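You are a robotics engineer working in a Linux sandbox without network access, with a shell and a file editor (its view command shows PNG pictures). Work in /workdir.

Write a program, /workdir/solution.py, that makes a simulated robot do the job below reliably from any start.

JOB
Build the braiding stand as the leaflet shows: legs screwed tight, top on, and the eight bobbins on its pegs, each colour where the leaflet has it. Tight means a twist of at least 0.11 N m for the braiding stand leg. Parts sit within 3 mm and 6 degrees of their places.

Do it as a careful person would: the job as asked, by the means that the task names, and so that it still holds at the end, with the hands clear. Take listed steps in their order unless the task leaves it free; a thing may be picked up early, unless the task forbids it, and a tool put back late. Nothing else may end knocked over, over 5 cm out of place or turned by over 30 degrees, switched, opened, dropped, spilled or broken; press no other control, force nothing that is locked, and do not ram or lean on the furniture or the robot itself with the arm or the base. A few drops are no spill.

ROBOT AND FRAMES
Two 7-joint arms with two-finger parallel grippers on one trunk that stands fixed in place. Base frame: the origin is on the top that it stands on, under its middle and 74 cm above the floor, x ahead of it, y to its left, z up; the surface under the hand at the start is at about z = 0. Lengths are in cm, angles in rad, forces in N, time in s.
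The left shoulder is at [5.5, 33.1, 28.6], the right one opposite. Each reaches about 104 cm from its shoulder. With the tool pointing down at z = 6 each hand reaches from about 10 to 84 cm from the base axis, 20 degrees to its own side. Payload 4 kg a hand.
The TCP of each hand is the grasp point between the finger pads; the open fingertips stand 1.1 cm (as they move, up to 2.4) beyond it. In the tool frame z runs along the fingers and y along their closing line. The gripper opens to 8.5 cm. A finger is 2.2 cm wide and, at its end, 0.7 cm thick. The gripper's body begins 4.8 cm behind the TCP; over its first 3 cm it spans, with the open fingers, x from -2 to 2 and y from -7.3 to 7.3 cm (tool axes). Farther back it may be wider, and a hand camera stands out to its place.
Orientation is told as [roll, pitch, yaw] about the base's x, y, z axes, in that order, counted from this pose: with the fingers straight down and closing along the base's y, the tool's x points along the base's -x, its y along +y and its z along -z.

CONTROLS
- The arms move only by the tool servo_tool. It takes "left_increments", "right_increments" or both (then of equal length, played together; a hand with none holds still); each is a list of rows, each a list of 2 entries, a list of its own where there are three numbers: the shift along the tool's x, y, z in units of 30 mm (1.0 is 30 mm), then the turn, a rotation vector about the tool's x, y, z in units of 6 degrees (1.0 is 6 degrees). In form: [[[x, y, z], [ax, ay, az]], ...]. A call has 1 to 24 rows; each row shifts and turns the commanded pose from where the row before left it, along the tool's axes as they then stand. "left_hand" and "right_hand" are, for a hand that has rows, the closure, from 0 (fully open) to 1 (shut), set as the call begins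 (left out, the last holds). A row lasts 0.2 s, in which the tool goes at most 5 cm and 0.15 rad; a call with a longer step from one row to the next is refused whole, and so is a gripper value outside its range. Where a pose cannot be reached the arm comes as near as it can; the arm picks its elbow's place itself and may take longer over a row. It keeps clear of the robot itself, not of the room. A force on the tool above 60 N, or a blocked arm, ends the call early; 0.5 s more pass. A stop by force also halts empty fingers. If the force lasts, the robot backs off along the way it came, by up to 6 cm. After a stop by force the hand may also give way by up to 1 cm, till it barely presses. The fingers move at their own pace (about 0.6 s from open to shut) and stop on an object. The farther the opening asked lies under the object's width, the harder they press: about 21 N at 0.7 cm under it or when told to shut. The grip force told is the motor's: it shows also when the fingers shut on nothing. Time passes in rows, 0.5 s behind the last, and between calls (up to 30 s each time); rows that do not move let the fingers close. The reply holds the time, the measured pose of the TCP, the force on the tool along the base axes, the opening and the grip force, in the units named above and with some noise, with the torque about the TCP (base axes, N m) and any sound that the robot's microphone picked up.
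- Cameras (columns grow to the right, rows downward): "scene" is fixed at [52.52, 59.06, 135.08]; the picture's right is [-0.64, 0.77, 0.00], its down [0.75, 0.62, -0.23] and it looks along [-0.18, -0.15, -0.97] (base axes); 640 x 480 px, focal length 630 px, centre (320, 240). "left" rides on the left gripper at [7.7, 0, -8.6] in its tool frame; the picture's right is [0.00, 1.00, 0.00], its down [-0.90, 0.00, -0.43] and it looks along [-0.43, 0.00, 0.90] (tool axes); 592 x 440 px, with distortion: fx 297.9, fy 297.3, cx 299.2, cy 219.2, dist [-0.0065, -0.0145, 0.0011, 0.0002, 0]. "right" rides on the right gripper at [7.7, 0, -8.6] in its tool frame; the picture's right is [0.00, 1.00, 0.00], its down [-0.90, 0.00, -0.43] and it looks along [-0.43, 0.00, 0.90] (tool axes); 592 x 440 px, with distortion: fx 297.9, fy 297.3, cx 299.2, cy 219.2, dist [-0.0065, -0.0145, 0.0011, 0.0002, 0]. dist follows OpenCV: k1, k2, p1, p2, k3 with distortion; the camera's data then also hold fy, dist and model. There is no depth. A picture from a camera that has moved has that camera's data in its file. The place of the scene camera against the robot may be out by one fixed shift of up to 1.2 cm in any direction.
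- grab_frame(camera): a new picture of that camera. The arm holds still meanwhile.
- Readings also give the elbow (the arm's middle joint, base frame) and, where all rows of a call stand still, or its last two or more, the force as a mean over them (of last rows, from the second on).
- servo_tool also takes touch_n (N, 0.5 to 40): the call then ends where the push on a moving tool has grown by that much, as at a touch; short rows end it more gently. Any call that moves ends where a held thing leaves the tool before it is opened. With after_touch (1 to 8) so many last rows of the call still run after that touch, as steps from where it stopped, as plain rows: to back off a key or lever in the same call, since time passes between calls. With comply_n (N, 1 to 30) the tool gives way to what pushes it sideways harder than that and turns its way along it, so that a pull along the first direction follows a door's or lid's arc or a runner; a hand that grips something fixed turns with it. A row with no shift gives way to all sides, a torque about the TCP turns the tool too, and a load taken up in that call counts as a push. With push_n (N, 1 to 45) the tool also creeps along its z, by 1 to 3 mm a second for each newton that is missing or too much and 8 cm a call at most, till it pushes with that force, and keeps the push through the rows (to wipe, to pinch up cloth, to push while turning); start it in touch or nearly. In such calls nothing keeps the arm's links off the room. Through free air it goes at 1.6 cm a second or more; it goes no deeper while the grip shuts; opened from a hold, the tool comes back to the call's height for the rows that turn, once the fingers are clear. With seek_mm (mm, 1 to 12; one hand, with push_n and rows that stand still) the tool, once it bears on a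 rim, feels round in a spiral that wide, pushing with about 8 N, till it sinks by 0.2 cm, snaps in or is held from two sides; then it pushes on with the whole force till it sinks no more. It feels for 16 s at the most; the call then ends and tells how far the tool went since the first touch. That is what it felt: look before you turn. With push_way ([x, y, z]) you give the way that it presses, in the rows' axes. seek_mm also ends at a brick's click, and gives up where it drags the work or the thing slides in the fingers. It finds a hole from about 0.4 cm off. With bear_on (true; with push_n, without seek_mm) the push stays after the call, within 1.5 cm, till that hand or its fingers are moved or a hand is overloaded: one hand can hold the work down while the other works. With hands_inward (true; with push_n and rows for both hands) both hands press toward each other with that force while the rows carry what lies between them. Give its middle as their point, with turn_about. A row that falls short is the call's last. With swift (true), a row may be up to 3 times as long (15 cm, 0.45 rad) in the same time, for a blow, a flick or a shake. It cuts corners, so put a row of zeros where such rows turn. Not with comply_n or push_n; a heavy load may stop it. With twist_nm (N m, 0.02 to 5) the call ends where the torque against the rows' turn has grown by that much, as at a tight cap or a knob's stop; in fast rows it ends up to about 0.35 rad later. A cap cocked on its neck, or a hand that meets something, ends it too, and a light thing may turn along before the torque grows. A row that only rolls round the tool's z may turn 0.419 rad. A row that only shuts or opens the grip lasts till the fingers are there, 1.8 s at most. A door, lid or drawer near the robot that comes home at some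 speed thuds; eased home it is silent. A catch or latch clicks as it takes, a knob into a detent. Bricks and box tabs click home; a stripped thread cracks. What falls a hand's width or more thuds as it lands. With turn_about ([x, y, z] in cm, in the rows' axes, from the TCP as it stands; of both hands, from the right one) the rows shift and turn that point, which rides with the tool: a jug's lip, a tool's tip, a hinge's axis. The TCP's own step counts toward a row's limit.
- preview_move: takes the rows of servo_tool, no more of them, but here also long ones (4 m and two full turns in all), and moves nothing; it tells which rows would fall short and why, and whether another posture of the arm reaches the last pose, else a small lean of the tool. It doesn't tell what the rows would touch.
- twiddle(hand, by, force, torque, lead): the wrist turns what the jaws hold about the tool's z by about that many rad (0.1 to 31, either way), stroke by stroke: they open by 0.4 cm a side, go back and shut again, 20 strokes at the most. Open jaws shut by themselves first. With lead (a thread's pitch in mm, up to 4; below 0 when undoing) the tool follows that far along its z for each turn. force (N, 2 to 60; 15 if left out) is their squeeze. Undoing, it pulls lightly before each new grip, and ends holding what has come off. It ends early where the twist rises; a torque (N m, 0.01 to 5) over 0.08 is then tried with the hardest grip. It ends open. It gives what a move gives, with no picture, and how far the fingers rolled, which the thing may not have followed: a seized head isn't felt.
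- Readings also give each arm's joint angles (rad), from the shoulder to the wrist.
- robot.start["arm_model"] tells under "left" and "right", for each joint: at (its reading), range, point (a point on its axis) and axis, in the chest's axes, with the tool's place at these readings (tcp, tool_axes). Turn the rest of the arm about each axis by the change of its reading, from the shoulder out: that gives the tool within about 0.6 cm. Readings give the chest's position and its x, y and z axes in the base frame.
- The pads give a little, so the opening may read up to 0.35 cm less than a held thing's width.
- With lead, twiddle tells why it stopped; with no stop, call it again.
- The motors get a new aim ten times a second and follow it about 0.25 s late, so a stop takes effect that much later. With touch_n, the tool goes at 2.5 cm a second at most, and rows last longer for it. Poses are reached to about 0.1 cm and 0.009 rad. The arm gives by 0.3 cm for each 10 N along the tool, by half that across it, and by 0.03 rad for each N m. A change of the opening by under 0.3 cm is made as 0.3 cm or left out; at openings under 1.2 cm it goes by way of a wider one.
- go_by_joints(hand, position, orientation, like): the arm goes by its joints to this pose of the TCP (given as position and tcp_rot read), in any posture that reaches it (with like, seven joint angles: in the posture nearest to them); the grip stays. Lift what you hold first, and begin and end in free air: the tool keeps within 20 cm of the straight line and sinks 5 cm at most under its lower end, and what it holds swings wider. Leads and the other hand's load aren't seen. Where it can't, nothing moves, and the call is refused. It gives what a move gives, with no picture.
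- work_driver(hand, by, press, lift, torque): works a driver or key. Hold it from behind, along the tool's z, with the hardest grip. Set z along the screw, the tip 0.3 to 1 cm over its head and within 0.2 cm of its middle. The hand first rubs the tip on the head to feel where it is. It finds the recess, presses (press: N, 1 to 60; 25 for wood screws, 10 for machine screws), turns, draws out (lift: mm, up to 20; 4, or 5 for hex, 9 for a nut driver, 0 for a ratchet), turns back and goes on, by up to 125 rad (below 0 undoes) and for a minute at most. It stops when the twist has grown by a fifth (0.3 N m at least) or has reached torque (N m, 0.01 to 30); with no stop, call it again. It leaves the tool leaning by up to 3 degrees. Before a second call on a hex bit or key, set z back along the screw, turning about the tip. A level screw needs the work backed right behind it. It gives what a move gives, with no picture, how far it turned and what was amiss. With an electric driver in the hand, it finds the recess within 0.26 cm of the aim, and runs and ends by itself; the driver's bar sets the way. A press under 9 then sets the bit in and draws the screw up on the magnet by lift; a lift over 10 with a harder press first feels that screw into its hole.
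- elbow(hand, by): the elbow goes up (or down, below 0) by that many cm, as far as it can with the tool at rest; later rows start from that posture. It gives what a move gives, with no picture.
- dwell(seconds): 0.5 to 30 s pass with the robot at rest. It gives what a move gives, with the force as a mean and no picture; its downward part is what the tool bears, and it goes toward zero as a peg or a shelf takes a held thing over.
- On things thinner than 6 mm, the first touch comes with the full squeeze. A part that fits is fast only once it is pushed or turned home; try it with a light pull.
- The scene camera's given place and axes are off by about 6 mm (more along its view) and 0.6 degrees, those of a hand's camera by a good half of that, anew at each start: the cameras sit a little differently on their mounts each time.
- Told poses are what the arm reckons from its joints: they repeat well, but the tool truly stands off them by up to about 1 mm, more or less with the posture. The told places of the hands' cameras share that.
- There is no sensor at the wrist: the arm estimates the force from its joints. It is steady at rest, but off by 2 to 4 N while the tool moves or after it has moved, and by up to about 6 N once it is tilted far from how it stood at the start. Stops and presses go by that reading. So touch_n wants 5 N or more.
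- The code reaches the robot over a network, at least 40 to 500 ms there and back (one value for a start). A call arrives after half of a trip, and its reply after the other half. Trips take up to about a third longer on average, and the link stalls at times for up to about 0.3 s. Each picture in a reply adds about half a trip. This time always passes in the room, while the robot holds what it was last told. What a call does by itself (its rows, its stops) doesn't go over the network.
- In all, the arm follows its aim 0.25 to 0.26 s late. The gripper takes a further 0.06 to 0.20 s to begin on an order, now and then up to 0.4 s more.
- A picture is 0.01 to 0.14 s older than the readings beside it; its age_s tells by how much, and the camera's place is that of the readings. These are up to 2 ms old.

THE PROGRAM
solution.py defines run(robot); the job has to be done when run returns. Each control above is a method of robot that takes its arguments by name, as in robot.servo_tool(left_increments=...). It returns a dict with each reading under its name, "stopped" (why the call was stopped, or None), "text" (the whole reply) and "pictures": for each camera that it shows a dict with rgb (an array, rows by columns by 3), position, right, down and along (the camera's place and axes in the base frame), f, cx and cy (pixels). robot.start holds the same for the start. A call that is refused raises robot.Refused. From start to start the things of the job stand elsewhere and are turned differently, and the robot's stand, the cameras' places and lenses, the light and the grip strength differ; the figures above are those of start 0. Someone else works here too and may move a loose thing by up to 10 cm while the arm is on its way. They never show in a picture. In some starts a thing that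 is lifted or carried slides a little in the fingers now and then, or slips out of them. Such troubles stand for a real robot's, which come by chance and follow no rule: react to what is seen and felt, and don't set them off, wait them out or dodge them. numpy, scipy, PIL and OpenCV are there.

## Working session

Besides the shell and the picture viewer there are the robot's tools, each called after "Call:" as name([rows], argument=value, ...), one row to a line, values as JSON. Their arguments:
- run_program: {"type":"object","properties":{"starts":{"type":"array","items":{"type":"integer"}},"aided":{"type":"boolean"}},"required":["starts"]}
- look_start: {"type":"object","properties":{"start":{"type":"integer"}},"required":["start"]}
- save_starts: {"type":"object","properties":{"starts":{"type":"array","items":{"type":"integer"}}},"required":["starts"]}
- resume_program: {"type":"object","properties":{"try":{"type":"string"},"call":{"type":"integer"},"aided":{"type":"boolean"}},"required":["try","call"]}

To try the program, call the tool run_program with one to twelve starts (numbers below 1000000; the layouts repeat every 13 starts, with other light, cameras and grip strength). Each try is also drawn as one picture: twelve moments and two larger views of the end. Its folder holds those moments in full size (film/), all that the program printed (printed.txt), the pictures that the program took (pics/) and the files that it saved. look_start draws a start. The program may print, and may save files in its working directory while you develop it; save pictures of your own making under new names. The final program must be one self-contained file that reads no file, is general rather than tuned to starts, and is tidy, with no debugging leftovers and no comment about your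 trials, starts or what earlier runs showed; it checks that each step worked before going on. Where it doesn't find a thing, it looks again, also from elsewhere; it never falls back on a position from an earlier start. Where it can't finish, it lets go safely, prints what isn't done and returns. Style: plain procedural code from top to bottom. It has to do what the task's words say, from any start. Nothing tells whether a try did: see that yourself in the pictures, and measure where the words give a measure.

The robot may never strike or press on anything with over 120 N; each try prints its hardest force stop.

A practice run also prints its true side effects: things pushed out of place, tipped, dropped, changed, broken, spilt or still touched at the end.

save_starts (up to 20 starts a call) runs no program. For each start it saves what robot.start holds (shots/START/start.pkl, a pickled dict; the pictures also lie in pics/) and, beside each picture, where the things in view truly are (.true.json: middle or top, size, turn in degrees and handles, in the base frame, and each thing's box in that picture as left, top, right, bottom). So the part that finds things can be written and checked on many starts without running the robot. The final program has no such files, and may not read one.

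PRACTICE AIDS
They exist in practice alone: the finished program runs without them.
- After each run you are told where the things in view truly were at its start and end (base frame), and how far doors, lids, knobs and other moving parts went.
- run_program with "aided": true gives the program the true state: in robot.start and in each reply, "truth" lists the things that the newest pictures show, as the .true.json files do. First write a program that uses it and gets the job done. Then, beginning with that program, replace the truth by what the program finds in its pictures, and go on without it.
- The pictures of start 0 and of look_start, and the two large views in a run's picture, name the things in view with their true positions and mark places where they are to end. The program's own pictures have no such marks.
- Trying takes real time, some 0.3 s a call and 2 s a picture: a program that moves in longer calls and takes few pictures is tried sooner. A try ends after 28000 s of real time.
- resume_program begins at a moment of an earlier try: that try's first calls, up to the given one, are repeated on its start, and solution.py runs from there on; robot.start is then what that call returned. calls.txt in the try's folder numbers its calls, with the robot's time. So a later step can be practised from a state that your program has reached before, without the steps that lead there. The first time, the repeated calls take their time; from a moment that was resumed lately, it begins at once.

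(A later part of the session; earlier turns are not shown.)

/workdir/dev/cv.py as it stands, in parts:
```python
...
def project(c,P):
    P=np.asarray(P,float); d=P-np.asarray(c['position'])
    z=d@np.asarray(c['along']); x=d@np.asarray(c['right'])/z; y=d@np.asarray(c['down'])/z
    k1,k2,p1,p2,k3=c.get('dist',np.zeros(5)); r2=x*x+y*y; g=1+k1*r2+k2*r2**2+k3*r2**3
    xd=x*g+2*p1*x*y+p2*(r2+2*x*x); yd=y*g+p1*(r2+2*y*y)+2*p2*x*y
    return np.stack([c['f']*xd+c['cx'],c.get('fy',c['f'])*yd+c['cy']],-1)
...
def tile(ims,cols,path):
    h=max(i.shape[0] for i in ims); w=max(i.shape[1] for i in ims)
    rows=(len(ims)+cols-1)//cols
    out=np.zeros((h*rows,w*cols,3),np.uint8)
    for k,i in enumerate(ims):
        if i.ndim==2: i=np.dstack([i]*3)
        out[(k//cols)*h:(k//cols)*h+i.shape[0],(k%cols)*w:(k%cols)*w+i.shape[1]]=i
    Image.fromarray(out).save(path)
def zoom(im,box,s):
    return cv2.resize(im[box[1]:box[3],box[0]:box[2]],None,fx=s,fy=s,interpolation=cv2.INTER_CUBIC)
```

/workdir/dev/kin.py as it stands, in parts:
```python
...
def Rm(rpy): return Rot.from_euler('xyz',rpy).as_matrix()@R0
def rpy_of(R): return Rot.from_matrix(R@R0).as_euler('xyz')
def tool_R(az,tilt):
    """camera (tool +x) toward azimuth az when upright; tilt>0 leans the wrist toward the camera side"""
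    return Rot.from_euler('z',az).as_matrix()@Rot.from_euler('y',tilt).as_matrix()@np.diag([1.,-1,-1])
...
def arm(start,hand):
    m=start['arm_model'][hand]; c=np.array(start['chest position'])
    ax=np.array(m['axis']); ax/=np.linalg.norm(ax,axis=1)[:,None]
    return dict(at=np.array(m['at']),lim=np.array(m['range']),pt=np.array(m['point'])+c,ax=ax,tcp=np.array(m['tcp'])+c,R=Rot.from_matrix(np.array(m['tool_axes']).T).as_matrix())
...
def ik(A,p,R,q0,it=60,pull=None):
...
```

```bash
cd /workdir; python3 -c "
import sys; sys.path.insert(0,'dev')
from cv import *
from kin import *
L={k:(v,r) for k,v,r in pickle.load(open('runs/004_start0/log.pkl','rb'))}
def toolview(k,ax):
    v,r=L[k]; c=v['pictures']['right']; p=np.array(r['left_position']); R=Rm(r['left_tcp_rot'])
    res=0.06; zs=np.arange(-34,5,res); us=np.arange(-14,14,res); Z,U=np.meshgrid(zs,us,indexing='ij')
    uv=project(c,p+Z[...,None]*R[:,2]+U[...,None]*R[:,ax]).astype(np.float32)
    im=cv2.remap(c['rgb'],uv[...,0],uv[...,1],cv2.INTER_CUBIC)
    im=(255*(im/255.)**0.6).astype(np.uint8)
    for z in range(-30,5,5): im[int((z+34)/res),::3]=(255,0,0)
    for u in range(-10,11,5): im[::3,int((u+14)/res)]=(255,0,0)
    return im
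tile([toolview('side45',0),toolview('back0.00',1),toolview('back0.60',1)],3,'v/a.png')
tile([L[k][0]['pictures']['left']['rgb'] for k in ['own0.60','own0.75']],2,'v/b.png')
"
```

```text
(no output)
```

View /workdir/v/a.png

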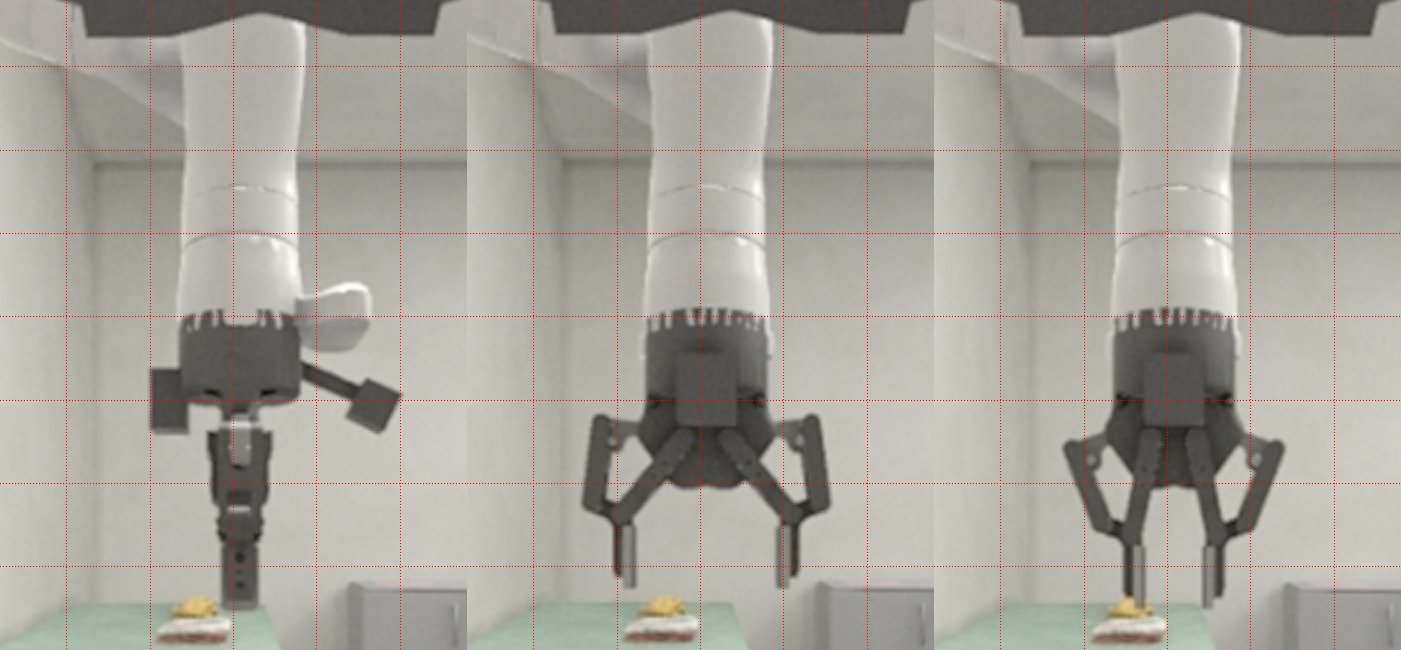

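```bash
cd /workdir; cat > dev/reach.py <<'EOF'
import sys; sys.path.insert(0,'/workdir/dev')
from kin import *
import pickle, itertools
def hand_spheres(o):
    h=o/2; tip=np.interp(o,[0,3.5,5,6.5,8.5],[2.4,2.4,2.25,1.9,1.1]); S=[]
    for s in(-1,1):
        for x in(-0.75,0,0.75):
            for z in np.linspace(tip-0.35,tip-3.4,5): S.append((x,s*(h+0.35),z,0.38))
            for z in np.linspace(tip-1.0,tip-3.6,4): S.append((x,s*(h+0.95),z,0.42))
        a=np.array([h+1.9,tip-4.7]); b=np.array([np.interp(o,[0,3.5,8.5],[5.2,5.9,6.1]),np.interp(o,[0,3.5,8.5],[-6.4,-7.0,-8.5])]); 
        for t in np.linspace(0,1,6):
            y,z=a+t*(b-a); S.append((0,s*y,z,1.25-0.35*t))
        c=np.array([h+1.0,tip-4.5]); d=np.array([1.3,-7.6])
        for t in np.linspace(0,1,5):
            y,z=c+t*(d-c)
            for x in(-1.2,1.2): S.append((x,s*y,z,0.75))
        S+= [(0,s*3.8,-8.2,1.6),(0,s*1.0,-6.6,1.9),(0,s*2,-8.4,2.0)]
        S+= [(-4.3,s*0.8,-9.0,1.5),(-4.3,s*0.8,-11.0,1.5),(8.0,s*0.7,-9.6,1.9),(5.9,s*2.4,-15,2.3),(2.2*s,0,-11.2,1.8)]
    S+=[(5,0,-11.3,1),(5.9,0,-15,2.3)]+[(0,0,z,3.9) for z in(-12.5,-15,-18,-21,-24,-27)]+[(0,0,-31,5.0)]
    return np.array(S)
def cyl_dist(P,C):
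    dr=np.linalg.norm(P[...,None,:2]-C[:,:2],axis=-1)-C[:,2]; dz=P[...,None,2]-C[:,3]
    return np.where((dr>0)&(dz>0),np.hypot(dr,dz),np.maximum(dr,dz))
if __name__=='__main__':
    st=pickle.load(open('shots/0/start.pkl','rb')); A=arm(st,'left')
    for foot in [(24.5,38),(24.1,32.8),(27.9,28.1)]:
        f=np.array(foot); pegs=[f+9.3*np.array([np.cos(a),np.sin(a)]) for a in np.radians(22.5+45*np.arange(8))]
        legs=[f+5.2*np.array([np.cos(a),np.sin(a)]) for a in np.radians(45+90*np.arange(4))]
        print('foot',foot)
        for k in [3,4,5,2,1]:
            C=np.array([(*l,1.1,21.7) for l in legs]+[(*p,1.8,5.4) for i,p in enumerate(pegs) if i!=k and not (k in(3,4) and i not in (3,4))]+[(6,33,5.2,34)])
            S=np.vstack([hand_spheres(3.6),hand_spheres(5.0)])
            cand=[]
            for az in np.radians(np.arange(0,360,10)):
                for tilt in np.radians([-60,-50,-40,-30,-20,0,20,30,40,50]):
                    R=tool_R(az,tilt); g=np.array([*pegs[k],4.4]); p=g-R[:,2]*1.0
                    P=p+S[:,:3]@R.T
                    cl=(cyl_dist(P,C).min(1)-S[:,3]).min(); cl2=(P[:,2]-S[:,3]).min()
                    if cl>0.5 and cl2>1.5: cand.append((az,tilt,cl,p,R))
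            out=[]
            for q7 in(-2,0,2):
                p=np.array([c[3] for c in cand]); R=np.array([c[4] for c in cand]); w=p-31*R[:,:,2]-[6,33,0]
                q0=np.tile([0,0.4,0,2,0,1,q7],(len(cand),1)).astype(float); q0[:,0]=-np.arctan2(w[:,1],w[:,0])
                q,e=ik(A,p,R,q0,pull=q0)
                m=(np.minimum(q-A['lim'][:,0],A['lim'][:,1]-q)).min(1)
                out+=[(round(c[2],1),round(np.degrees(c[0])),round(np.degrees(c[1])),round(mm,2)) for c,ee,mm in zip(cand,e,m) if ee<1e-3 and mm>0.08]
            print(' peg',k,np.round(pegs[k],1))
            for t in [-60,-50,-40,-30,-20,0,20,30,40,50]:
                o=sorted({(a,c) for c,a,tt,m in out if tt==t})
                if o: print('    tilt',t,' '.join(f'{a}:{c}' for a,c in o))
EOF
time python3 dev/reach.py
```

```text
foot (24.5, 38)
 peg 3 [15.9 41.6]
    tilt -60 310:0.7 320:1.1 330:0.9
    tilt -50 310:0.7 320:1.1
    tilt 50 130:0.7Traceback (most recent call last):
  File "/workdir/dev/reach.py", line 42, in <module>
    p=np.array([c[3] for c in cand]); R=np.array([c[4] for c in cand]); w=p-31*R[:,:,2]-[6,33,0]
                                                                               ~^^^^^^^
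IndexError: too many indices for array: array is 1-dimensional, but 3 were indexed

real	0m0.784s
user	0m0.854s
sys	0m0.052s
```

```bash
cd /workdir; sed -i 's/hand_spheres(5.0)/hand_spheres(4.4)/; s/(6,33,5.2,34)/(6,33,4.7,34)/; s/if cl>0.5 and cl2>1.5/if cl>0.1 and cl2>0.5/; s/\[-60,-50,-40,-30,-20,0,20,30,40,50\]/[-75,-70,-65,-60,-55,-50,-40,-30,-20,0,20,30,40,50,60]/g; s/np.arange(0,360,10)/np.arange(0,360,5)/; s/            out=\[\]/            out=[]\n            if not cand: print(" none",k); continue/; s/for k in \[3,4,5,2,1\]/for k in [3,4,5]/' dev/reach.py; time python3 dev/reach.py | cut -c1-170
```

```text
foot (24.5, 38)
 peg 3 [15.9 41.6]
    tilt -75 265:0.2 270:0.3 275:0.2 280:0.2 285:0.2 290:0.3 295:0.5 300:0.7 305:0.7 310:0.9 315:1.0 320:1.2 325:1.4 330:1.5 335:0.9
    tilt -70 265:0.2 270:0.3 275:0.2 280:0.2 285:0.2 290:0.3 295:0.4 300:0.6 305:0.7 310:0.8 315:1.0 320:1.1 325:1.3 330:1.5 335:0.8
    tilt -65 265:0.2 270:0.2 275:0.2 280:0.2 285:0.2 290:0.3 295:0.4 300:0.6 305:0.7 310:0.8 315:0.9 320:1.1 325:1.3 330:1.5 335:0.7
    tilt -60 265:0.2 270:0.2 275:0.2 280:0.2 285:0.2 290:0.3 295:0.4 300:0.6 305:0.7 310:0.8 315:0.9 320:1.1 325:1.3 330:1.4 335:0.6
    tilt -55 270:0.2 275:0.2 280:0.2 285:0.2 290:0.2 295:0.3 300:0.5 305:0.7 310:0.8 315:0.9 320:1.1 325:1.3
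    tilt -50 270:0.2 275:0.2 280:0.2 285:0.2 290:0.2 295:0.3 300:0.5 305:0.7 310:0.8 315:0.9 320:1.1
    tilt -40 275:0.2 280:0.2 285:0.2 290:0.2 295:0.3 300:0.4
    tilt 40 95:0.2 100:0.2 105:0.2 110:0.2 115:0.3 120:0.4
    tilt 50 90:0.2 95:0.2 100:0.2 105:0.2 110:0.2 115:0.3 120:0.5 125:0.7 130:0.8 135:0.9
    tilt 60 85:0.2 90:0.2 95:0.2 100:0.2 105:0.2 110:0.3 115:0.4 120:0.6 125:0.7 130:0.8 135:0.9 140:1.1 145:1.3 150:1.4 155:0.6
 peg 4 [15.9 34.4]
    tilt -75 90:0.1 95:0.2
    tilt -70 90:0.1 95:0.2
    tilt -65 95:0.2
    tilt -60 95:0.2
    tilt 60 275:0.2
 peg 5 [20.9 29.4]
    tilt -75 35:0.4 40:0.9 45:1.0 50:1.2 55:1.4 60:1.5 65:1.7 70:1.8 75:1.7 80:1.7 85:1.7 90:1.4 95:0.9 100:0.5
    tilt -70 40:0.8 45:1.0 50:1.1 55:1.3 60:1.5 65:1.7 70:1.8 75:1.7 80:1.7 85:1.7 90:1.3 95:0.9 100:0.5
    tilt -65 45:0.9 50:1.1 55:1.3 60:1.5 65:1.7 70:1.8 75:1.7 80:1.7 85:1.7 90:1.3 95:0.9 100:0.4
    tilt -60 55:1.3 60:1.5 65:1.6 70:1.7 75:1.7 80:1.7 85:1.7 90:1.3 95:0.9 100:0.5 105:0.1
    tilt -55 60:1.5 65:1.6 70:1.7 75:1.7 80:1.7 85:1.6 90:1.2 95:0.9 100:0.5 105:0.2
    tilt -50 70:1.7 75:1.7 80:1.7 85:1.6 90:1.2 95:0.9 100:0.6 105:0.3 110:0.2 145:0.2 150:0.3 155:0.2
    tilt -40 85:1.5 90:1.2 95:1.0 100:0.8 105:0.6 110:0.5 115:0.5 120:0.5 125:0.5 130:0.4 135:0.4 140:0.5 145:0.6 150:0.4
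    tilt -30 110:0.2 115:0.1 120:0.2 125:0.2 130:0.2 135:0.3 140:0.4 145:0.4 170:0.1
    tilt 20 325:0.3 330:0.2 335:0.3 340:0.2 345:0.1
    tilt 30 280:1.0 285:0.9 290:0.9 295:0.9 300:0.9 305:0.9 310:0.9 315:0.9 320:0.9 325:0.4 350:0.1
    tilt 40 265:1.5 270:1.2 275:1.0 280:0.8 285:0.6 290:0.5 295:0.5 300:0.5 305:0.5 310:0.4 315:0.4 320:0.5 325:0.6 330:0.4
    tilt 50 250:1.7 255:1.7 260:1.7 265:1.6 270:1.2 275:0.9 280:0.6 285:0.3 290:0.2 325:0.2 330:0.3 335:0.2
    tilt 60 235:1.3 240:1.5 245:1.6 250:1.7 255:1.7 260:1.7 265:1.7 270:1.3 275:0.9 280:0.5 285:0.1
foot (24.1, 32.8)
 peg 3 [15.5 36.4]
    tilt -75 265:0.2 270:0.3 275:0.2 280:0.2 285:0.2 290:0.3 295:0.4
    tilt -70 265:0.2 270:0.3 275:0.2 280:0.2 285:0.2 290:0.3 295:0.4
    tilt -65 265:0.2 270:0.2 275:0.2 280:0.2 285:0.2 290:0.3 295:0.3
    tilt -60 265:0.2 270:0.2 275:0.2 280:0.2 285:0.2 290:0.3 295:0.3
    tilt -55 270:0.2 275:0.2 280:0.2 285:0.2 290:0.2 295:0.3
    tilt -50 270:0.2 275:0.2 280:0.2 285:0.2 290:0.2
    tilt 50 90:0.2 95:0.2 100:0.2 105:0.2 110:0.2
    tilt 60 85:0.2 90:0.2 95:0.2 100:0.2 105:0.2 110:0.3 115:0.3
 peg 4 [15.5 29.2]
    tilt -75 60:0.3 65:0.5 70:0.3 75:0.2 80:0.2 85:0.2 90:0.3 95:0.2
    tilt -70 60:0.3 65:0.4 70:0.3 75:0.2 80:0.2 85:0.2 90:0.3 95:0.2
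    tilt -65 60:0.3 65:0.4 70:0.3 75:0.2 80:0.2 85:0.2 90:0.2 95:0.2
    tilt -60 60:0.2 65:0.4 70:0.3 75:0.2 80:0.2 85:0.2 90:0.2 95:0.2
    tilt -55 60:0.1 65:0.3 70:0.2 75:0.2 80:0.2 85:0.2 90:0.2
    tilt -50 70:0.2 75:0.2 80:0.2 85:0.2 90:0.2
    tilt 50 250:0.2 255:0.2 260:0.2 265:0.2 270:0.2
    tilt 60 240:0.2 245:0.4 250:0.3 255:0.2 260:0.2 265:0.2 270:0.2 275:0.2
 peg 5 [20.5 24.2]
    tilt -75 35:0.5 40:0.9 45:1.0 50:1.2 55:1.4 60:1.5 65:1.7 70:1.8 75:1.7 80:1.7 85:1.7 90:1.4 95:0.9 100:0.5
    tilt -70 35:0.5 40:0.8 45:1.0 50:1.1 55:1.3 60:1.5 65:1.7 70:1.8 75:1.7 80:1.7 85:1.7 90:1.3 95:0.9 100:0.5
    tilt -65 35:0.4 40:0.8 45:0.9 50:1.1 55:1.3 60:1.5 65:1.7 70:1.8 75:1.7 80:1.7 85:1.7 90:1.3 95:0.9 100:0.4
    tilt -60 35:0.5 40:0.8 45:0.9 50:1.1 55:1.3 60:1.5 65:1.6 70:1.7 75:1.7 80:1.7 85:1.7 90:1.3 95:0.9 100:0.5 105:0.1
    tilt -55 40:0.8 45:0.9 50:1.1 55:1.3 60:1.5 65:1.6 70:1.7 75:1.7 80:1.7 85:1.6 90:1.2 95:0.9 100:0.5 105:0.2
    tilt -50 50:1.1 55:1.3 60:1.5 65:1.6 70:1.7 75:1.7 80:1.7 85:1.6 90:1.2 95:0.9 100:0.6 105:0.3 110:0.2 145:0.2 150:0.3 155:0.2
    tilt -40 60:1.5 65:1.7 70:1.7 75:1.7 80:1.7 85:1.5 90:1.2 95:1.0 100:0.8 105:0.6 110:0.5 115:0.5 120:0.5 125:0.5 130:0.4 135:0.4 140:0.5 145:0.6 150:0.4
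    tilt -30 80:0.2 85:0.3 90:0.3 95:0.3 100:0.2 105:0.2 110:0.2 115:0.1 120:0.2 125:0.2 130:0.2 135:0.3 140:0.4 145:0.4 170:0.1
    tilt 20 285:1.2 290:1.2 295:1.2 300:1.3 305:1.4 310:1.3 315:0.9 320:0.5 325:0.3 330:0.2 335:0.3 340:0.2 345:0.1
    tilt 30 255:1.6 260:1.7 265:1.5 270:1.3 275:1.1 280:1.0 285:0.9 290:0.9 295:0.9 300:0.9 305:0.9 310:0.9 315:0.9 320:0.9 325:0.4 350:0.1
    tilt 40 240:1.5 245:1.7 250:1.7 255:1.7 260:1.7 265:1.5 270:1.2 275:1.0 280:0.8 285:0.6 290:0.5 295:0.5 300:0.5 305:0.5 310:0.4 315:0.4 320:0.5 325:0.6 330:0.4
    tilt 50 225:0.9 230:1.1 235:1.3 240:1.5 245:1.6 250:1.7 255:1.7 260:1.7 265:1.6 270:1.2 275:0.9 280:0.6 285:0.3 290:0.2 325:0.2 330:0.3 335:0.2
    tilt 60 215:0.5 220:0.8 225:0.9 230:1.1 235:1.3 240:1.5 245:1.6 250:1.7 255:1.7 260:1.7 265:1.7 270:1.3 275:0.9 280:0.5 285:0.1
foot (27.9, 28.1)
 peg 3 [19.3 31.7]
    tilt -75 265:0.2 270:0.3 275:0.2 280:0.2 285:0.2 290:0.3
    tilt -70 265:0.2 270:0.3 275:0.2 280:0.2 285:0.2 290:0.3
    tilt -65 265:0.2 270:0.2 275:0.2 280:0.2 285:0.2 290:0.3
    tilt -60 265:0.2 270:0.2 275:0.2 280:0.2 285:0.2 290:0.3
    tilt -55 270:0.2 275:0.2 280:0.2
    tilt -50 270:0.2
    tilt 50 90:0.2
    tilt 60 85:0.2 90:0.2 95:0.2 100:0.2 105:0.2 110:0.3
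 peg 4 [19.3 24.5]
    tilt -75 10:0.4 15:0.7 20:1.2 25:1.7 30:1.5 35:1.4 40:1.2 45:1.0 50:0.9 55:0.7 60:0.7 65:0.5 70:0.3 75:0.2 80:0.2 85:0.2 90:0.3 95:0.2
    tilt -70 20:1.2 25:1.7 30:1.5 35:1.3 40:1.1 45:1.0 50:0.8 55:0.7 60:0.6 65:0.4 70:0.3 75:0.2 80:0.2 85:0.2 90:0.3 95:0.2
    tilt -65 30:1.5 35:1.3 40:1.1 45:0.9 50:0.8 55:0.7 60:0.6 65:0.4 70:0.3 75:0.2 80:0.2 85:0.2 90:0.2 95:0.2
    tilt -60 35:1.3 40:1.1 45:0.9 50:0.8 55:0.7 60:0.6 65:0.4 70:0.3 75:0.2 80:0.2 85:0.2 90:0.2 95:0.2
    tilt -55 40:1.1 45:0.9 50:0.8 55:0.7 60:0.5 65:0.3 70:0.2 75:0.2 80:0.2 85:0.2 90:0.2
    tilt -50 50:0.8 55:0.7 60:0.5 65:0.3 70:0.2 75:0.2 80:0.2 85:0.2 90:0.2
    tilt -40 65:0.3 70:0.2 75:0.2 80:0.2 85:0.2
    tilt 30 260:0.2
    tilt 40 245:0.3 250:0.2 255:0.2 260:0.2 265:0.2
    tilt 50 230:0.8 235:0.7 240:0.5 245:0.3 250:0.2 255:0.2 260:0.2 265:0.2 270:0.2
    tilt 60 215:1.3 220:1.1 225:0.9 230:0.8 235:0.7 240:0.6 245:0.4 250:0.3 255:0.2 260:0.2 265:0.2 270:0.2 275:0.2
 peg 5 [24.3 19.5]
    tilt -75 35:0.5 40:0.9 45:1.0 50:1.2 55:1.4 60:1.5 65:1.7 70:1.8 75:1.7 80:1.7 85:1.7 90:1.4 95:0.9 100:0.5
    tilt -70 35:0.5 40:0.8 45:1.0 50:1.1 55:1.3 60:1.5 65:1.7 70:1.8 75:1.7 80:1.7 85:1.7 90:1.3 95:0.9 100:0.5
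    tilt -65 35:0.4 40:0.8 45:0.9 50:1.1 55:1.3 60:1.5 65:1.7 70:1.8 75:1.7 80:1.7 85:1.7 90:1.3 95:0.9 100:0.4
    tilt -60 30:0.1 35:0.5 40:0.8 45:0.9 50:1.1 55:1.3 60:1.5 65:1.6 70:1.7 75:1.7 80:1.7 85:1.7 90:1.3 95:0.9 100:0.5 105:0.1
    tilt -55 30:0.2 35:0.5 40:0.8 45:0.9 50:1.1 55:1.3 60:1.5 65:1.6 70:1.7 75:1.7 80:1.7 85:1.6 90:1.2 95:0.9 100:0.5 105:0.2
    tilt -50 35:0.6 40:0.8 45:0.9 50:1.1 55:1.3 60:1.5 65:1.6 70:1.7 75:1.7 80:1.7 85:1.6 90:1.2 95:0.9 100:0.6 105:0.3 110:0.2 145:0.2 150:0.3 155:0.2
    tilt -40 45:0.9 50:1.1 55:1.3 60:1.5 65:1.7 70:1.7 75:1.7 80:1.7 85:1.5 90:1.2 95:1.0 100:0.8 105:0.6 110:0.5 115:0.5 120:0.5 125:0.5 130:0.4 135:0.4 140:0.5 145:0.6 
    tilt -30 55:0.2 60:0.2 65:0.1 70:0.1 75:0.2 80:0.2 85:0.3 90:0.3 95:0.3 100:0.2 105:0.2 110:0.2 115:0.1 120:0.2 125:0.2 130:0.2 135:0.3 140:0.4 145:0.4 170:0.1
    tilt 20 240:1.4 245:1.4 250:1.5 255:1.5 260:1.6 265:1.5 270:1.4 275:1.3 280:1.2 285:1.2 290:1.2 295:1.2 300:1.3 305:1.4 310:1.3 315:0.9 320:0.5 325:0.3 330:0.2 335:0.
    tilt 30 230:1.2 235:1.4 240:1.6 245:1.7 250:1.7 255:1.6 260:1.7 265:1.5 270:1.3 275:1.1 280:1.0 285:0.9 290:0.9 295:0.9 300:0.9 305:0.9 310:0.9 315:0.9 320:0.9 325:0.
    tilt 40 220:0.8 225:0.9 230:1.1 235:1.3 240:1.5 245:1.7 250:1.7 255:1.7 260:1.7 265:1.5 270:1.2 275:1.0 280:0.8 285:0.6 290:0.5 295:0.5 300:0.5 305:0.5 310:0.4 315:0.
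    tilt 50 215:0.6 220:0.8 225:0.9 230:1.1 235:1.3 240:1.5 245:1.6 250:1.7 255:1.7 260:1.7 265:1.6 270:1.2 275:0.9 280:0.6 285:0.3 290:0.2 325:0.2 330:0.3 335:0.2
    tilt 60 210:0.1 215:0.5 220:0.8 225:0.9 230:1.1 235:1.3 240:1.5 245:1.6 250:1.7 255:1.7 260:1.7 265:1.7 270:1.3 275:0.9 280:0.5 285:0.1
real	0m4.955s
user	0m5.017s
sys	0m0.087s
```

```bash
cd /workdir; cat > dev/ex.py <<'EOF'
import numpy as np, time, pickle
from kin import *
from reach import hand_spheres, cyl_dist
class E: pass
S=E()
def init(robot,model=None):
    S.robot=robot; S.r=robot.start; S.log=[]
    st=robot.start if 'arm_model' in robot.start else pickle.load(open('/workdir/shots/0/start.pkl','rb'))
    S.A={h:arm(st,h) for h in('left','right')}; S.cmd={}
def extra(r): return [l for l in r['text'].split('\n') if not l.startswith(('left_','right_','chest','t:','left joints','right joints'))]
def pose(h='left'): return np.array(S.r[h+'_position']),Rm(S.r[h+'_tcp_rot'])
def show(tag,h='left'):
    r=S.r; print(tag,'t',r['t'],r[h+'_position'],r[h+'_tcp_rot'],'F',r[h+'_contact_force'],'T',r[h+'_torque'],'o',r[h+'_opening'],r[h+'_gripper_force'],r['stopped'] or '',extra(r) or '')
def go(p,R,h='left',q7=None):
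    p=np.array(p,float); q0=np.array(S.r[h+'_joint angles'])
    if h=='left':
        w=p-31*R[:,2]-[6,33,0]; seeds=np.array([[-np.arctan2(w[1],w[0]),0.3,0,2,0,1,a] for a in ((-2,0,2) if q7 is None else (q7,))])
        q,e=ik(S.A[h],p,R,seeds,pull=seeds); q=q[np.argmin(1e3*e+np.abs(q-q0).sum(1))]
    else: q=ik(S.A[h],p,R,q0)[0][0]
    S.r=S.robot.go_by_joints(hand=h,position=list(p),orientation=list(rpy_of(R)),like=list(q)); S.cmd[h]=(p,R)
def rows_to(p0,Ra,p,Rb,step=3,turn=0.14,n=None):
    rv=Rot.from_matrix(Ra.T@Rb).as_rotvec()
    n=n or max(1,int(np.ceil(max(np.linalg.norm(p-p0)/step,np.linalg.norm(rv)/turn))))
    rows=[];R=Ra
    for i in range(n):
        rows.append([list(R.T@(p-p0)/n/3),list(rv/n/np.radians(6))]); R=R@Rot.from_rotvec(rv/n).as_matrix()
    return rows
Z=[[0,0,0],[0,0,0]]
def line(p,R=None,h='left',step=3,frm='cmd',still=0,**kw):
    p0,Ra=S.cmd[h] if frm=='cmd' and h in S.cmd else pose(h); p=np.array(p,float); R=Ra if R is None else R
    rows=rows_to(p0,Ra,p,R,step)+[Z]*still
    for i in range(0,len(rows),24): S.r=S.robot.servo_tool(**{h+'_increments':rows[i:i+24]},**kw)
    S.cmd[h]=(p,R)
    if S.r['stopped']: S.cmd.pop(h)
def grip(o,h='left',n=1):
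    S.r=S.robot.servo_tool(**{h+'_increments':[Z]*n,h+'_hand':float(np.clip(1-o/8.5,0,1))})
def look(name,cam='left'):
    r=S.robot.grab_frame(camera=cam); S.log.append((name,r,{k:v for k,v in S.r.items() if k!='pictures'})); return r
def save(): pickle.dump(S.log,open('log.pkl','wb'))
def truth(name,r=None): return [t for t in (r or S.r)['truth'] if name in t['name']]
EOF
cat > solution.py <<'EOF'
import sys; sys.path.insert(0,'/workdir/dev')
from ex import *
def run(robot):
    init(robot)
    go([35,-30,42],tool_R(np.pi,0),'right')
    R=tool_R(0,0)
    go([30,45,30],R); show('go')
    for i in range(3): S.r=robot.dwell(seconds=1); show('dwell')
    line([30,38,20]); show('line')
    for i in range(3): S.r=robot.dwell(seconds=1); show('dwell')
    for i in range(4): line([30+0.03*(i+1),38,20]); show('x+.03')
    for i in range(4): line([30.12,38+0.03*(i+1),20]); show('y+.03')
    line([30.12,38.12,20],still=5); show('still')
    line([24,34,22]); show('line')
    line([24,34,22],still=2); show('still')
    line([24,34,22],still=10); show('still')
    grip(4.0)
    HS=hand_spheres(4.0)
    go([22,30,30],tool_R(np.radians(60),-0.5))
    for tilt,az in [(-55,95),(-55,85),(-65,95)]:
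        R=tool_R(np.radians(az),np.radians(tilt)); g=np.array([21,34.4,26.]); 
        go(g-R[:,2]*1.8,R); print(S.r['left_joint angles'])
        for x in [17,16.5,16,15.5,15,14.5]:
            p0,_=pose(); a=np.array([x,34.4,9])-R[:,2]*1.8; b=np.array([x,34.4,4.4])-R[:,2]*1.8; m=np.array([21,34.4,9])-R[:,2]*1.8
            rows=rows_to(p0,R,m,R,4)+rows_to(m,R,a,R,4)+rows_to(a,R,b,R,4)
            P=b+HS[:,:3]@R.T; cl=(cyl_dist(P,np.array([[6,33,4.6,34]]))[:,0]-HS[:,3]).min()
            print(tilt,az,x,round(cl,2),len(rows),robot.preview_move(left_increments=rows)['text'][:200])
    go([30,45,30],tool_R(0,0)); grip(0)
    line([39,38,10]); line([39,38,3.2]); show('beside')
    line([36.0,38,3.2],step=0.3,touch_n=15); show('push')
    line([39,38,3.2]); line([36,38,20]); r=look('x'); print(truth('foot',r))
EOF
```

```text
(no output)
```

Call:
run_program(starts=[0], aided=true)

```text
start 0: the program ran to its end; ended at 72 s after 52 calls; force stops 0; side effects: none; picture: runs/005_start0/film.png
truly, at the start (base frame, cm): braiding stand foot middle [24.5, 38.0, 2.3], turned 90.0 degrees; braiding stand top middle [30.7, 10.9, 0.8], turned 98.0 degrees; braiding bobbin middle [16.7, 64.6, 2.1], turned 102.0 degrees; braiding bobbin middle [31.0, 61.1, 2.1], turned 142.0 degrees; braiding bobbin middle [23.1, 66.1, 2.1], turned -178.0 degrees; braiding bobbin middle [11.6, 56.8, 2.1], turned -138.0 degrees; braiding bobbin middle [29.5, 67.5, 2.1], turned -98.0 degrees; braiding bobbin middle [10.2, 63.2, 2.1], turned -58.0 degrees; braiding bobbin middle [18.1, 58.2, 2.1], turned -18.0 degrees; braiding bobbin middle [24.5, 59.6, 2.1], turned 22.0 degrees; braiding stand leg middle [13.9, 15.0, 11.1], turned 111.0 degrees; braiding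 stand leg middle [7.9, 12.7, 11.1], turned 111.0 degrees; braiding stand leg middle [11.5, 21.0, 11.1], turned 111.0 degrees; braiding stand leg middle [5.6, 18.7, 11.1], turned 111.0 degrees; bobbin tray middle [20.6, 62.1, 0.7], turned 102.0 degrees; swift knob middle [23.0, -25.5, 1.0], turned 90.0 degrees
truly, at the end (base frame, cm): braiding stand foot middle [23.3, 38.0, 2.3], turned 90.0 degrees; braiding stand top middle [30.7, 10.9, 0.8], turned 98.0 degrees; braiding bobbin middle [16.7, 64.6, 2.1], turned 102.0 degrees; braiding bobbin middle [31.0, 61.1, 2.1], turned 142.0 degrees; braiding bobbin middle [23.1, 66.1, 2.1], turned -178.0 degrees; braiding bobbin middle [11.6, 56.8, 2.1], turned -138.0 degrees; braiding bobbin middle [29.5, 67.5, 2.1], turned -98.0 degrees; braiding bobbin middle [10.2, 63.2, 2.1], turned -58.0 degrees; braiding bobbin middle [18.1, 58.2, 2.1], turned -18.0 degrees; braiding bobbin middle [24.5, 59.6, 2.1], turned 22.0 degrees; braiding stand leg middle [13.9, 15.0, 11.1], turned 111.0 degrees; braiding stand leg middle [7.9, 12.7, 11.1], turned 111.0 degrees; bobbin tray middle [20.6, 62.1, 0.7], turned 102.0 degrees; stand leg rack middle [9.7, 16.9, 2.2], turned 111.0 degrees; swift arm middle [38.5, -30.5, 1.0], turned 87.0 degrees; swift knob middle [23.0, -25.5, 1.0], turned 90.0 degrees
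uld fall short: row 7, 8, 9 (row 7: the arm would meet the robot's body; short by 1.8 cm and 0.0 rad; no clear posture reaches the last pose from here)
[1.183, 0.213, 0.098, 2.265, 0.443, 1.534, -2.786]
-55 85 17 0.95 8 left hand would fall short: row 6 (row 6: the arm would meet the robot's body; short by 0.4 cm and 0.0 rad; no clear posture reaches the last pose from here; it does with the tool turned by [0.017, 0.
-55 85 16.5 0.52 9 left hand would fall short: row 7 (row 7: the arm would meet the robot's body; short by 0.8 cm and 0.0 rad; no clear posture reaches the last pose from here; it does with the tool turned by [0.017, 0.
-55 85 16 0.08 9 left hand would fall short: row 7 (row 7: the arm would meet the robot's body; short by 1.4 cm and 0.0 rad; no clear posture reaches the last pose from here; it does with the tool turned by [0.017, 0.
-55 85 15.5 -0.37 9 left hand would fall short: row 7, 8, 9 (row 7: the arm would meet the robot's body; short by 1.8 cm and 0.0 rad; no clear posture reaches the last pose from here)
-55 85 15 -0.82 9 left hand would fall short: row 7 (row 7: the arm would meet the robot's body; short by 2.4 cm and 0.0 rad; no clear posture reaches the last pose from here)
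-55 85 14.5 -1.25 9 left hand would fall short: row 7 (row 7: the arm would meet the robot's body; short by 2.8 cm and 0.0 rad; no clear posture reaches the last pose from here)
[1.225, 0.433, 0.284, 2.192, 0.405, 1.567, -2.8]
-65 95 17 2.06 8 every row is in reach
-65 95 16.5 1.59 9 every row is in reach
-65 95 16 1.13 9 every row is in reach
-65 95 15.5 0.67 9 left hand would fall short: row 7 (row 7: the arm would meet the robot's body; short by 0.6 cm and 0.0 rad; no clear posture reaches the last pose from here; it does with the tool turned by [-0.017, 0
-65 95 15 0.22 9 left hand would fall short: row 7 (row 7: the arm would meet the robot's body; short by 1.0 cm and 0.0 rad; no clear posture reaches the last pose from here)
-65 95 14.5 -0.22 9 left hand would fall short: row 7 (row 7: the arm would meet the robot's body; short by 1.6 cm and 0.0 rad; no clear posture reaches the last pose from here)
beside t 66.4 [38.93, 37.93, 3.14] [-0.003, 0.0, -3.14] F [-2.1, -1.1, 0.4] T [0.35, -0.24, -0.14] o 0.0 14.3  
push t 69.1 [36.19, 38.02, 3.28] [-0.004, 0.007, -3.14] F [3.8, -1.7, 2.2] T [0.3, -0.15, -0.02] o 0.0 11.0  
[{'name': 'braiding stand foot', 'centre': [23.3, 38.0, 2.3], 'size': [23.6, 23.6, 4.6], 'yaw': 90.0, 'tilt': 0, 'foot_top_z': [0.0, 4.6]}]
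```

```bash
cd /workdir; cat $(ls -d runs/*/ | tail -1)printed.txt | head -30
```

```text
go t 9.5 [29.96, 44.98, 30.02] [-0.002, 0.002, -3.14] F [-0.7, 0.1, 0.3] T [0.14, -0.07, 0.05] o 8.51 0.1  
dwell t 11.2 [29.96, 44.99, 30.01] [-0.002, 0.002, -3.138] F [-0.6, 0.0, 0.5] T [0.14, -0.07, 0.04] o 8.51 0.0  
dwell t 12.8 [29.96, 44.99, 30.01] [-0.002, 0.002, -3.138] F [-0.6, 0.1, 0.5] T [0.12, -0.04, 0.03] o 8.51 0.1  
dwell t 14.4 [29.96, 44.99, 30.01] [-0.002, 0.002, -3.138] F [-0.6, 0.1, 0.4] T [0.12, -0.09, 0.03] o 8.51 0.1  
line t 16.1 [29.96, 37.95, 20.01] [-0.004, -0.001, -3.14] F [-1.5, -0.7, 2.2] T [0.15, -0.03, 0.18] o 8.51 0.1  
dwell t 17.7 [29.96, 38.0, 20.04] [-0.002, 0.0, -3.138] F [-1.5, -0.5, 2.0] T [0.11, -0.04, 0.18] o 8.51 0.0  
dwell t 19.4 [29.96, 38.0, 20.04] [-0.002, 0.0, -3.138] F [-1.5, -0.5, 2.0] T [0.13, -0.05, 0.18] o 8.51 0.1  
dwell t 21.0 [29.96, 38.0, 20.04] [-0.002, 0.0, -3.138] F [-1.5, -0.5, 2.0] T [0.12, -0.03, 0.18] o 8.51 0.0  
x+.03 t 21.8 [29.96, 38.0, 20.04] [-0.002, 0.0, -3.138] F [-1.5, -0.5, 2.0] T [0.12, -0.02, 0.19] o 8.51 0.0  
x+.03 t 22.7 [30.08, 37.99, 20.02] [-0.002, 0.0, -3.138] F [-1.0, -0.5, 2.1] T [0.14, -0.05, 0.17] o 8.51 0.1  
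x+.03 t 23.5 [30.03, 38.01, 20.03] [-0.002, 0.0, -3.138] F [-0.9, -0.7, 1.8] T [0.14, 0.05, 0.2] o 8.51 0.0  
x+.03 t 24.4 [30.03, 38.01, 20.02] [-0.002, 0.0, -3.138] F [-0.9, -0.6, 1.9] T [0.14, 0.05, 0.2] o 8.51 0.0  
y+.03 t 25.2 [30.14, 38.08, 20.04] [-0.002, 0.0, -3.138] F [-1.2, -0.9, 2.1] T [0.2, -0.05, 0.19] o 8.51 0.0  
y+.03 t 26.1 [30.13, 38.07, 20.03] [-0.002, 0.0, -3.138] F [-1.1, -0.7, 2.1] T [0.18, -0.04, 0.19] o 8.51 0.1  
y+.03 t 26.9 [30.13, 38.07, 20.03] [-0.002, 0.0, -3.138] F [-1.1, -0.7, 2.0] T [0.19, -0.03, 0.23] o 8.51 0.1  
y+.03 t 27.8 [30.13, 38.07, 20.03] [-0.002, 0.0, -3.138] F [-1.2, -0.7, 2.0] T [0.21, -0.05, 0.2] o 8.51 0.1  
still t 29.6 [30.13, 38.07, 20.03] [-0.002, 0.0, -3.138] F [-1.1, -0.7, 1.9] T [0.19, -0.03, 0.21] o 8.51 0.0  
line t 30.9 [24.02, 33.99, 21.96] [-0.004, 0.004, -3.14] F [-1.7, -0.8, 1.5] T [0.39, -0.22, 0.13] o 8.51 0.0  
still t 32.1 [23.99, 34.02, 21.97] [-0.002, 0.0, -3.138] F [-1.7, -1.2, 1.9] T [0.45, -0.15, 0.06] o 8.51 0.2  
still t 35.0 [23.99, 34.02, 21.97] [-0.002, 0.0, -3.138] F [-1.7, -1.5, 1.7] T [0.5, -0.14, 0.08] o 8.51 0.1  
[1.105, 0.258, 0.168, 2.204, 0.408, 1.553, -2.779]
-55 95 17 1.92 8 every row is in reach
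-55 95 16.5 1.44 9 every row is in reach
-55 95 16 0.97 9 left hand would fall short: row 7 (row 7: the arm would meet the robot's body; short by 0.3 cm and 0.0 rad; no clear posture reaches the last pose from here; it does with the tool turned by [-0.017, 0
-55 95 15.5 0.5 9 left hand would fall short: row 7 (row 7: the arm would meet the robot's body; short by 0.8 cm and 0.0 rad; no clear posture reaches the last pose from here; it does with the tool turned by [-0.017, 0
-55 95 15 0.04 9 left hand would fall short: row 7 (row 7: the arm would meet the robot's body; short by 1.4 cm and 0.0 rad; no clear posture reaches the last pose from here)
-55 95 14.5 -0.42 9 left hand would fall short: row 7, 8, 9 (row 7: the arm would meet the robot's body; short by 1.8 cm and 0.0 rad; no clear posture reaches the last pose from here)
[1.183, 0.213, 0.098, 2.265, 0.443, 1.534, -2.786]
-55 85 17 0.95 8 left hand would fall short: row 6 (row 6: the arm would meet the robot's body; short by 0.4 cm and 0.0 rad; no clear posture reaches the last pose from here; it does with the tool turned by [0.017, 0.
-55 85 16.5 0.52 9 left hand would fall short: row 7 (row 7: the arm would meet the robot's body; short by 0.8 cm and 0.0 rad; no clear posture reaches the last pose from here; it does with the tool turned by [0.017, 0.
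```

```bash
cd /workdir; cat > solution.py <<'EOF'
import sys; sys.path.insert(0,'/workdir/dev')
from ex import *
def run(robot):
    init(robot)
    legs=[np.array(t['centre']) for t in truth('stand leg',robot.start) if 'rack' not in t['name']]
    f=np.array(truth('foot',robot.start)[0]['centre'][:2])
    go([35,-30,42],tool_R(np.pi,0),'right')
    go([30,45,32],tool_R(0,0))
    L=legs[0][:2]; R=tool_R(np.radians(-24),0)
    line([*L,28],R); grip(4.4); line([*L,25.5],still=3); look('above')
    line([*L,18.5],still=3); look('around'); show('around')
    grip(0); show('grip'); look('gripped')
    line([*L,25],step=1); show('lift'); look('lifted')
    line([26,16,25]); line([30,16,25],tool_R(0,0),still=3); look('free')
    go([30,-2,11],tool_R(-np.pi/2,1.57-0.44),'right'); look('side','right')
    H=f+5.2*np.array([-.7071,.7071])
    line([*H,25],still=3); look('hover')
    line([*H,21],still=3); look('hover2'); show('hover2')
    line([*H,17.5],step=0.3,touch_n=6); show('touch'); look('touch'); print(truth('leg',S.log[-1][1]))
    for i in range(3):
        S.r=robot.twiddle(hand='left',by=25,force=15,torque=0.16,lead=1.25); show('twiddle'); print(S.r['left_joint angles']); print(truth('leg',look('tw%d'%i)),truth('foot',S.log[-1][1]))
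        if 'twist' in S.r['text'] or 'tight' in S.r['text']: break
    S.cmd.pop('left',None); p,_=pose(); line(p+[0,0,8]); look('after')
    save()
EOF
```

```text
(no output)
```

Call:
run_program(starts=[0], aided=true)

```text
start 0: the program ran to its end; ended at 141 s after 29 calls; force stops 0; side effects: none; picture: runs/006_start0/film.png
truly, at the start (base frame, cm): braiding stand foot middle [24.5, 38.0, 2.3], turned 90.0 degrees; braiding stand top middle [30.7, 10.9, 0.8], turned 98.0 degrees; braiding bobbin middle [16.7, 64.6, 2.1], turned 102.0 degrees; braiding bobbin middle [31.0, 61.1, 2.1], turned 142.0 degrees; braiding bobbin middle [23.1, 66.1, 2.1], turned -178.0 degrees; braiding bobbin middle [11.6, 56.8, 2.1], turned -138.0 degrees; braiding bobbin middle [29.5, 67.5, 2.1], turned -98.0 degrees; braiding bobbin middle [10.2, 63.2, 2.1], turned -58.0 degrees; braiding bobbin middle [18.1, 58.2, 2.1], turned -18.0 degrees; braiding bobbin middle [24.5, 59.6, 2.1], turned 22.0 degrees; braiding stand leg middle [13.9, 15.0, 11.1], turned 111.0 degrees; braiding stand leg middle [7.9, 12.7, 11.1], turned 111.0 degrees; braiding stand leg middle [11.5, 21.0, 11.1], turned 111.0 degrees; braiding stand leg middle [5.6, 18.7, 11.1], turned 111.0 degrees; bobbin tray middle [20.6, 62.1, 0.7], turned 102.0 degrees; swift knob middle [23.0, -25.5, 1.0], turned 90.0 degrees
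truly, at the end (base frame, cm): braiding stand foot middle [24.4, 38.0, 2.3], turned 90.0 degrees; braiding stand top middle [30.7, 10.9, 0.8], turned 98.0 degrees; braiding bobbin middle [16.7, 64.6, 2.1], turned 102.0 degrees; braiding bobbin middle [31.0, 61.1, 2.1], turned 142.0 degrees; braiding bobbin middle [23.1, 66.1, 2.1], turned -178.0 degrees; braiding bobbin middle [11.6, 56.8, 2.1], turned -138.0 degrees; braiding bobbin middle [29.5, 67.5, 2.1], turned -98.0 degrees; braiding bobbin middle [10.2, 63.2, 2.1], turned -58.0 degrees; braiding bobbin middle [18.1, 58.2, 2.1], turned -18.0 degrees; braiding bobbin middle [24.5, 59.6, 2.1], turned 22.0 degrees; braiding stand leg middle [20.7, 41.7, 11.4], turned 140.0 degrees; braiding stand leg middle [7.9, 12.7, 11.1], turned 111.0 degrees; braiding stand leg middle [11.5, 21.0, 11.1], turned 111.0 degrees; braiding stand leg middle [5.6, 18.7, 11.1], turned 111.0 degrees; swift knob middle [23.0, -25.5, 1.0], turned 90.0 degrees; stand leg rack middle [9.7, 16.9, 2.2], turned 111.0 degrees
long as the tool got"]
[{'name': 'braiding stand leg', 'centre': [20.8, 41.7, 11.8], 'size': [2.2, 2.2, 20.7], 'yaw': 136.0, 'tilt': 0, 'foot_top_z': [1.5, 22.1]}, {'name': 'braiding stand leg', 'centre': [7.9, 12.7, 11.1], 'size': [2.2, 2.2, 20.7], 'yaw': 111.0, 'tilt': 0, 'foot_top_z': [0.8, 21.5]}, {'name': 'braiding stand leg', 'centre': [11.5, 21.0, 11.1], 'size': [2.2, 2.2, 20.7], 'yaw': 111.0, 'tilt': 0, 'foot_top_z': [0.8, 21.5]}, {'name': 'braiding stand leg', 'centre': [5.6, 18.7, 11.1], 'size': [2.2, 2.2, 20.7], 'yaw': 111.0, 'tilt': 0, 'foot_top_z': [0.8, 21.5]}]
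twiddle t 102.1 [20.82, 41.78, 18.9] [-0.003, 0.005, 0.869] F [-0.4, -3.1, 1.7] T [0.47, 0.12, 0.03] o 3.28 0.2  ['fingers rolled: 14.835', 'strokes: 6']
[0.19, -0.22, 0.609, 2.447, 0.155, 0.887, 2.583]
[{'name': 'braiding stand leg', 'centre': [20.8, 41.7, 11.5], 'size': [2.2, 2.2, 20.7], 'yaw': 6.0, 'tilt': 0, 'foot_top_z': [1.2, 21.8]}, {'name': 'braiding stand leg', 'centre': [7.9, 12.7, 11.1], 'size': [2.2, 2.2, 20.7], 'yaw': 111.0, 'tilt': 0, 'foot_top_z': [0.8, 21.5]}, {'name': 'braiding stand leg', 'centre': [11.5, 21.0, 11.1], 'size': [2.2, 2.2, 20.7], 'yaw': 111.0, 'tilt': 0, 'foot_top_z': [0.8, 21.5]}, {'name': 'braiding stand leg', 'centre': [5.6, 18.7, 11.1], 'size': [2.2, 2.2, 20.7], 'yaw': 111.0, 'tilt': 0, 'foot_top_z': [0.8, 21.5]}] [{'name': 'braiding stand foot', 'centre': [24.5, 38.0, 2.3], 'size': [23.6, 23.6, 4.6], 'yaw': 90.0, 'tilt': 0, 'foot_top_z': [0.0, 4.6]}]
twiddle t 139.7 [20.7, 41.76, 18.72] [0.002, 0.014, 3.025] F [-0.9, -2.8, 1.3] T [0.46, -0.05, -0.16] o 3.36 0.1 the twist at the wrist rose to the torque asked for ['fingers rolled: 3.944', 'strokes: 4', 'stopped: the twist at the wrist rose to the torque asked for']
[-0.03, -0.204, 0.438, 2.457, 0.101, 0.86, 0.511]
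[{'name': 'braiding stand leg', 'centre': [20.7, 41.7, 11.4], 'size': [2.2, 2.2, 20.7], 'yaw': 140.0, 'tilt': 0, 'foot_top_z': [1.1, 21.8]}, {'name': 'braiding stand leg', 'centre': [7.9, 12.7, 11.1], 'size': [2.2, 2.2, 20.7], 'yaw': 111.0, 'tilt': 0, 'foot_top_z': [0.8, 21.5]}, {'name': 'braiding stand leg', 'centre': [11.5, 21.0, 11.1], 'size': [2.2, 2.2, 20.7], 'yaw': 111.0, 'tilt': 0, 'foot_top_z': [0.8, 21.5]}, {'name': 'braiding stand leg', 'centre': [5.6, 18.7, 11.1], 'size': [2.2, 2.2, 20.7], 'yaw': 111.0, 'tilt': 0, 'foot_top_z': [0.8, 21.5]}] [{'name': 'braiding stand foot', 'centre': [24.4, 38.0, 2.3], 'size': [23.6, 23.6, 4.6], 'yaw': 90.0, 'tilt': 0, 'foot_top_z': [0.0, 4.6]}]
```

```bash
cd /workdir; grep -v "^\[{" runs/006_start0/printed.txt | cut -c1-330 | head -8; python3 -c "
import sys; sys.path.insert(0,'dev')
from cv import *
L={k:list(v['pictures'].values())[0]['rgb'] for k,v,r in pickle.load(open('runs/006_start0/log.pkl','rb'))}
b=(200,140,400,440)
tile([zoom(L[k],b,1.6) for k in ['above','around','gripped','free','hover','hover2','touch','tw1']]+[zoom(L['side'],(250,20,350,420),1.2),zoom(L['side'],(270,20,330,110),5)],5,'v/a.png')
"
```

```text
around t 17.5 [13.92, 15.0, 18.56] [0.001, -0.003, 2.721] F [-3.0, -0.7, 2.8] T [0.26, -0.46, -0.02] o 4.45 0.1  
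grip t 19.0 [13.93, 14.99, 18.56] [0.001, -0.003, 2.721] F [-3.0, -0.8, 2.8] T [0.24, -0.48, -0.01] o 2.21 20.8  
lift t 21.2 [13.87, 15.01, 25.09] [0.0, -0.003, 2.721] F [-1.0, -2.1, 0.2] T [0.41, 0.0, -0.04] o 2.21 20.9  
hover2 t 39.5 [20.77, 41.7, 21.1] [0.0, -0.002, -3.14] F [-0.7, -1.2, 0.2] T [0.18, -0.06, -0.08] o 2.21 20.3  
touch t 41.9 [20.83, 41.71, 19.25] [0.0, -0.002, -3.14] F [-2.0, -2.7, 3.5] T [0.25, -0.19, 0.23] o 2.21 20.8 stopped in row 8 (left hand): the force on the tool changed by as much as was asked; the commanded pose now lies on the row's line, as far along as the tool got ["stopped in row 8 (left hand): the force on the tool chang
twiddle t 102.1 [20.82, 41.78, 18.9] [-0.003, 0.005, 0.869] F [-0.4, -3.1, 1.7] T [0.47, 0.12, 0.03] o 3.28 0.2  ['fingers rolled: 14.835', 'strokes: 6']
[0.19, -0.22, 0.609, 2.447, 0.155, 0.887, 2.583]
twiddle t 139.7 [20.7, 41.76, 18.72] [0.002, 0.014, 3.025] F [-0.9, -2.8, 1.3] T [0.46, -0.05, -0.16] o 3.36 0.1 the twist at the wrist rose to the torque asked for ['fingers rolled: 3.944', 'strokes: 4', 'stopped: the twist at the wrist rose to the torque asked for']
```

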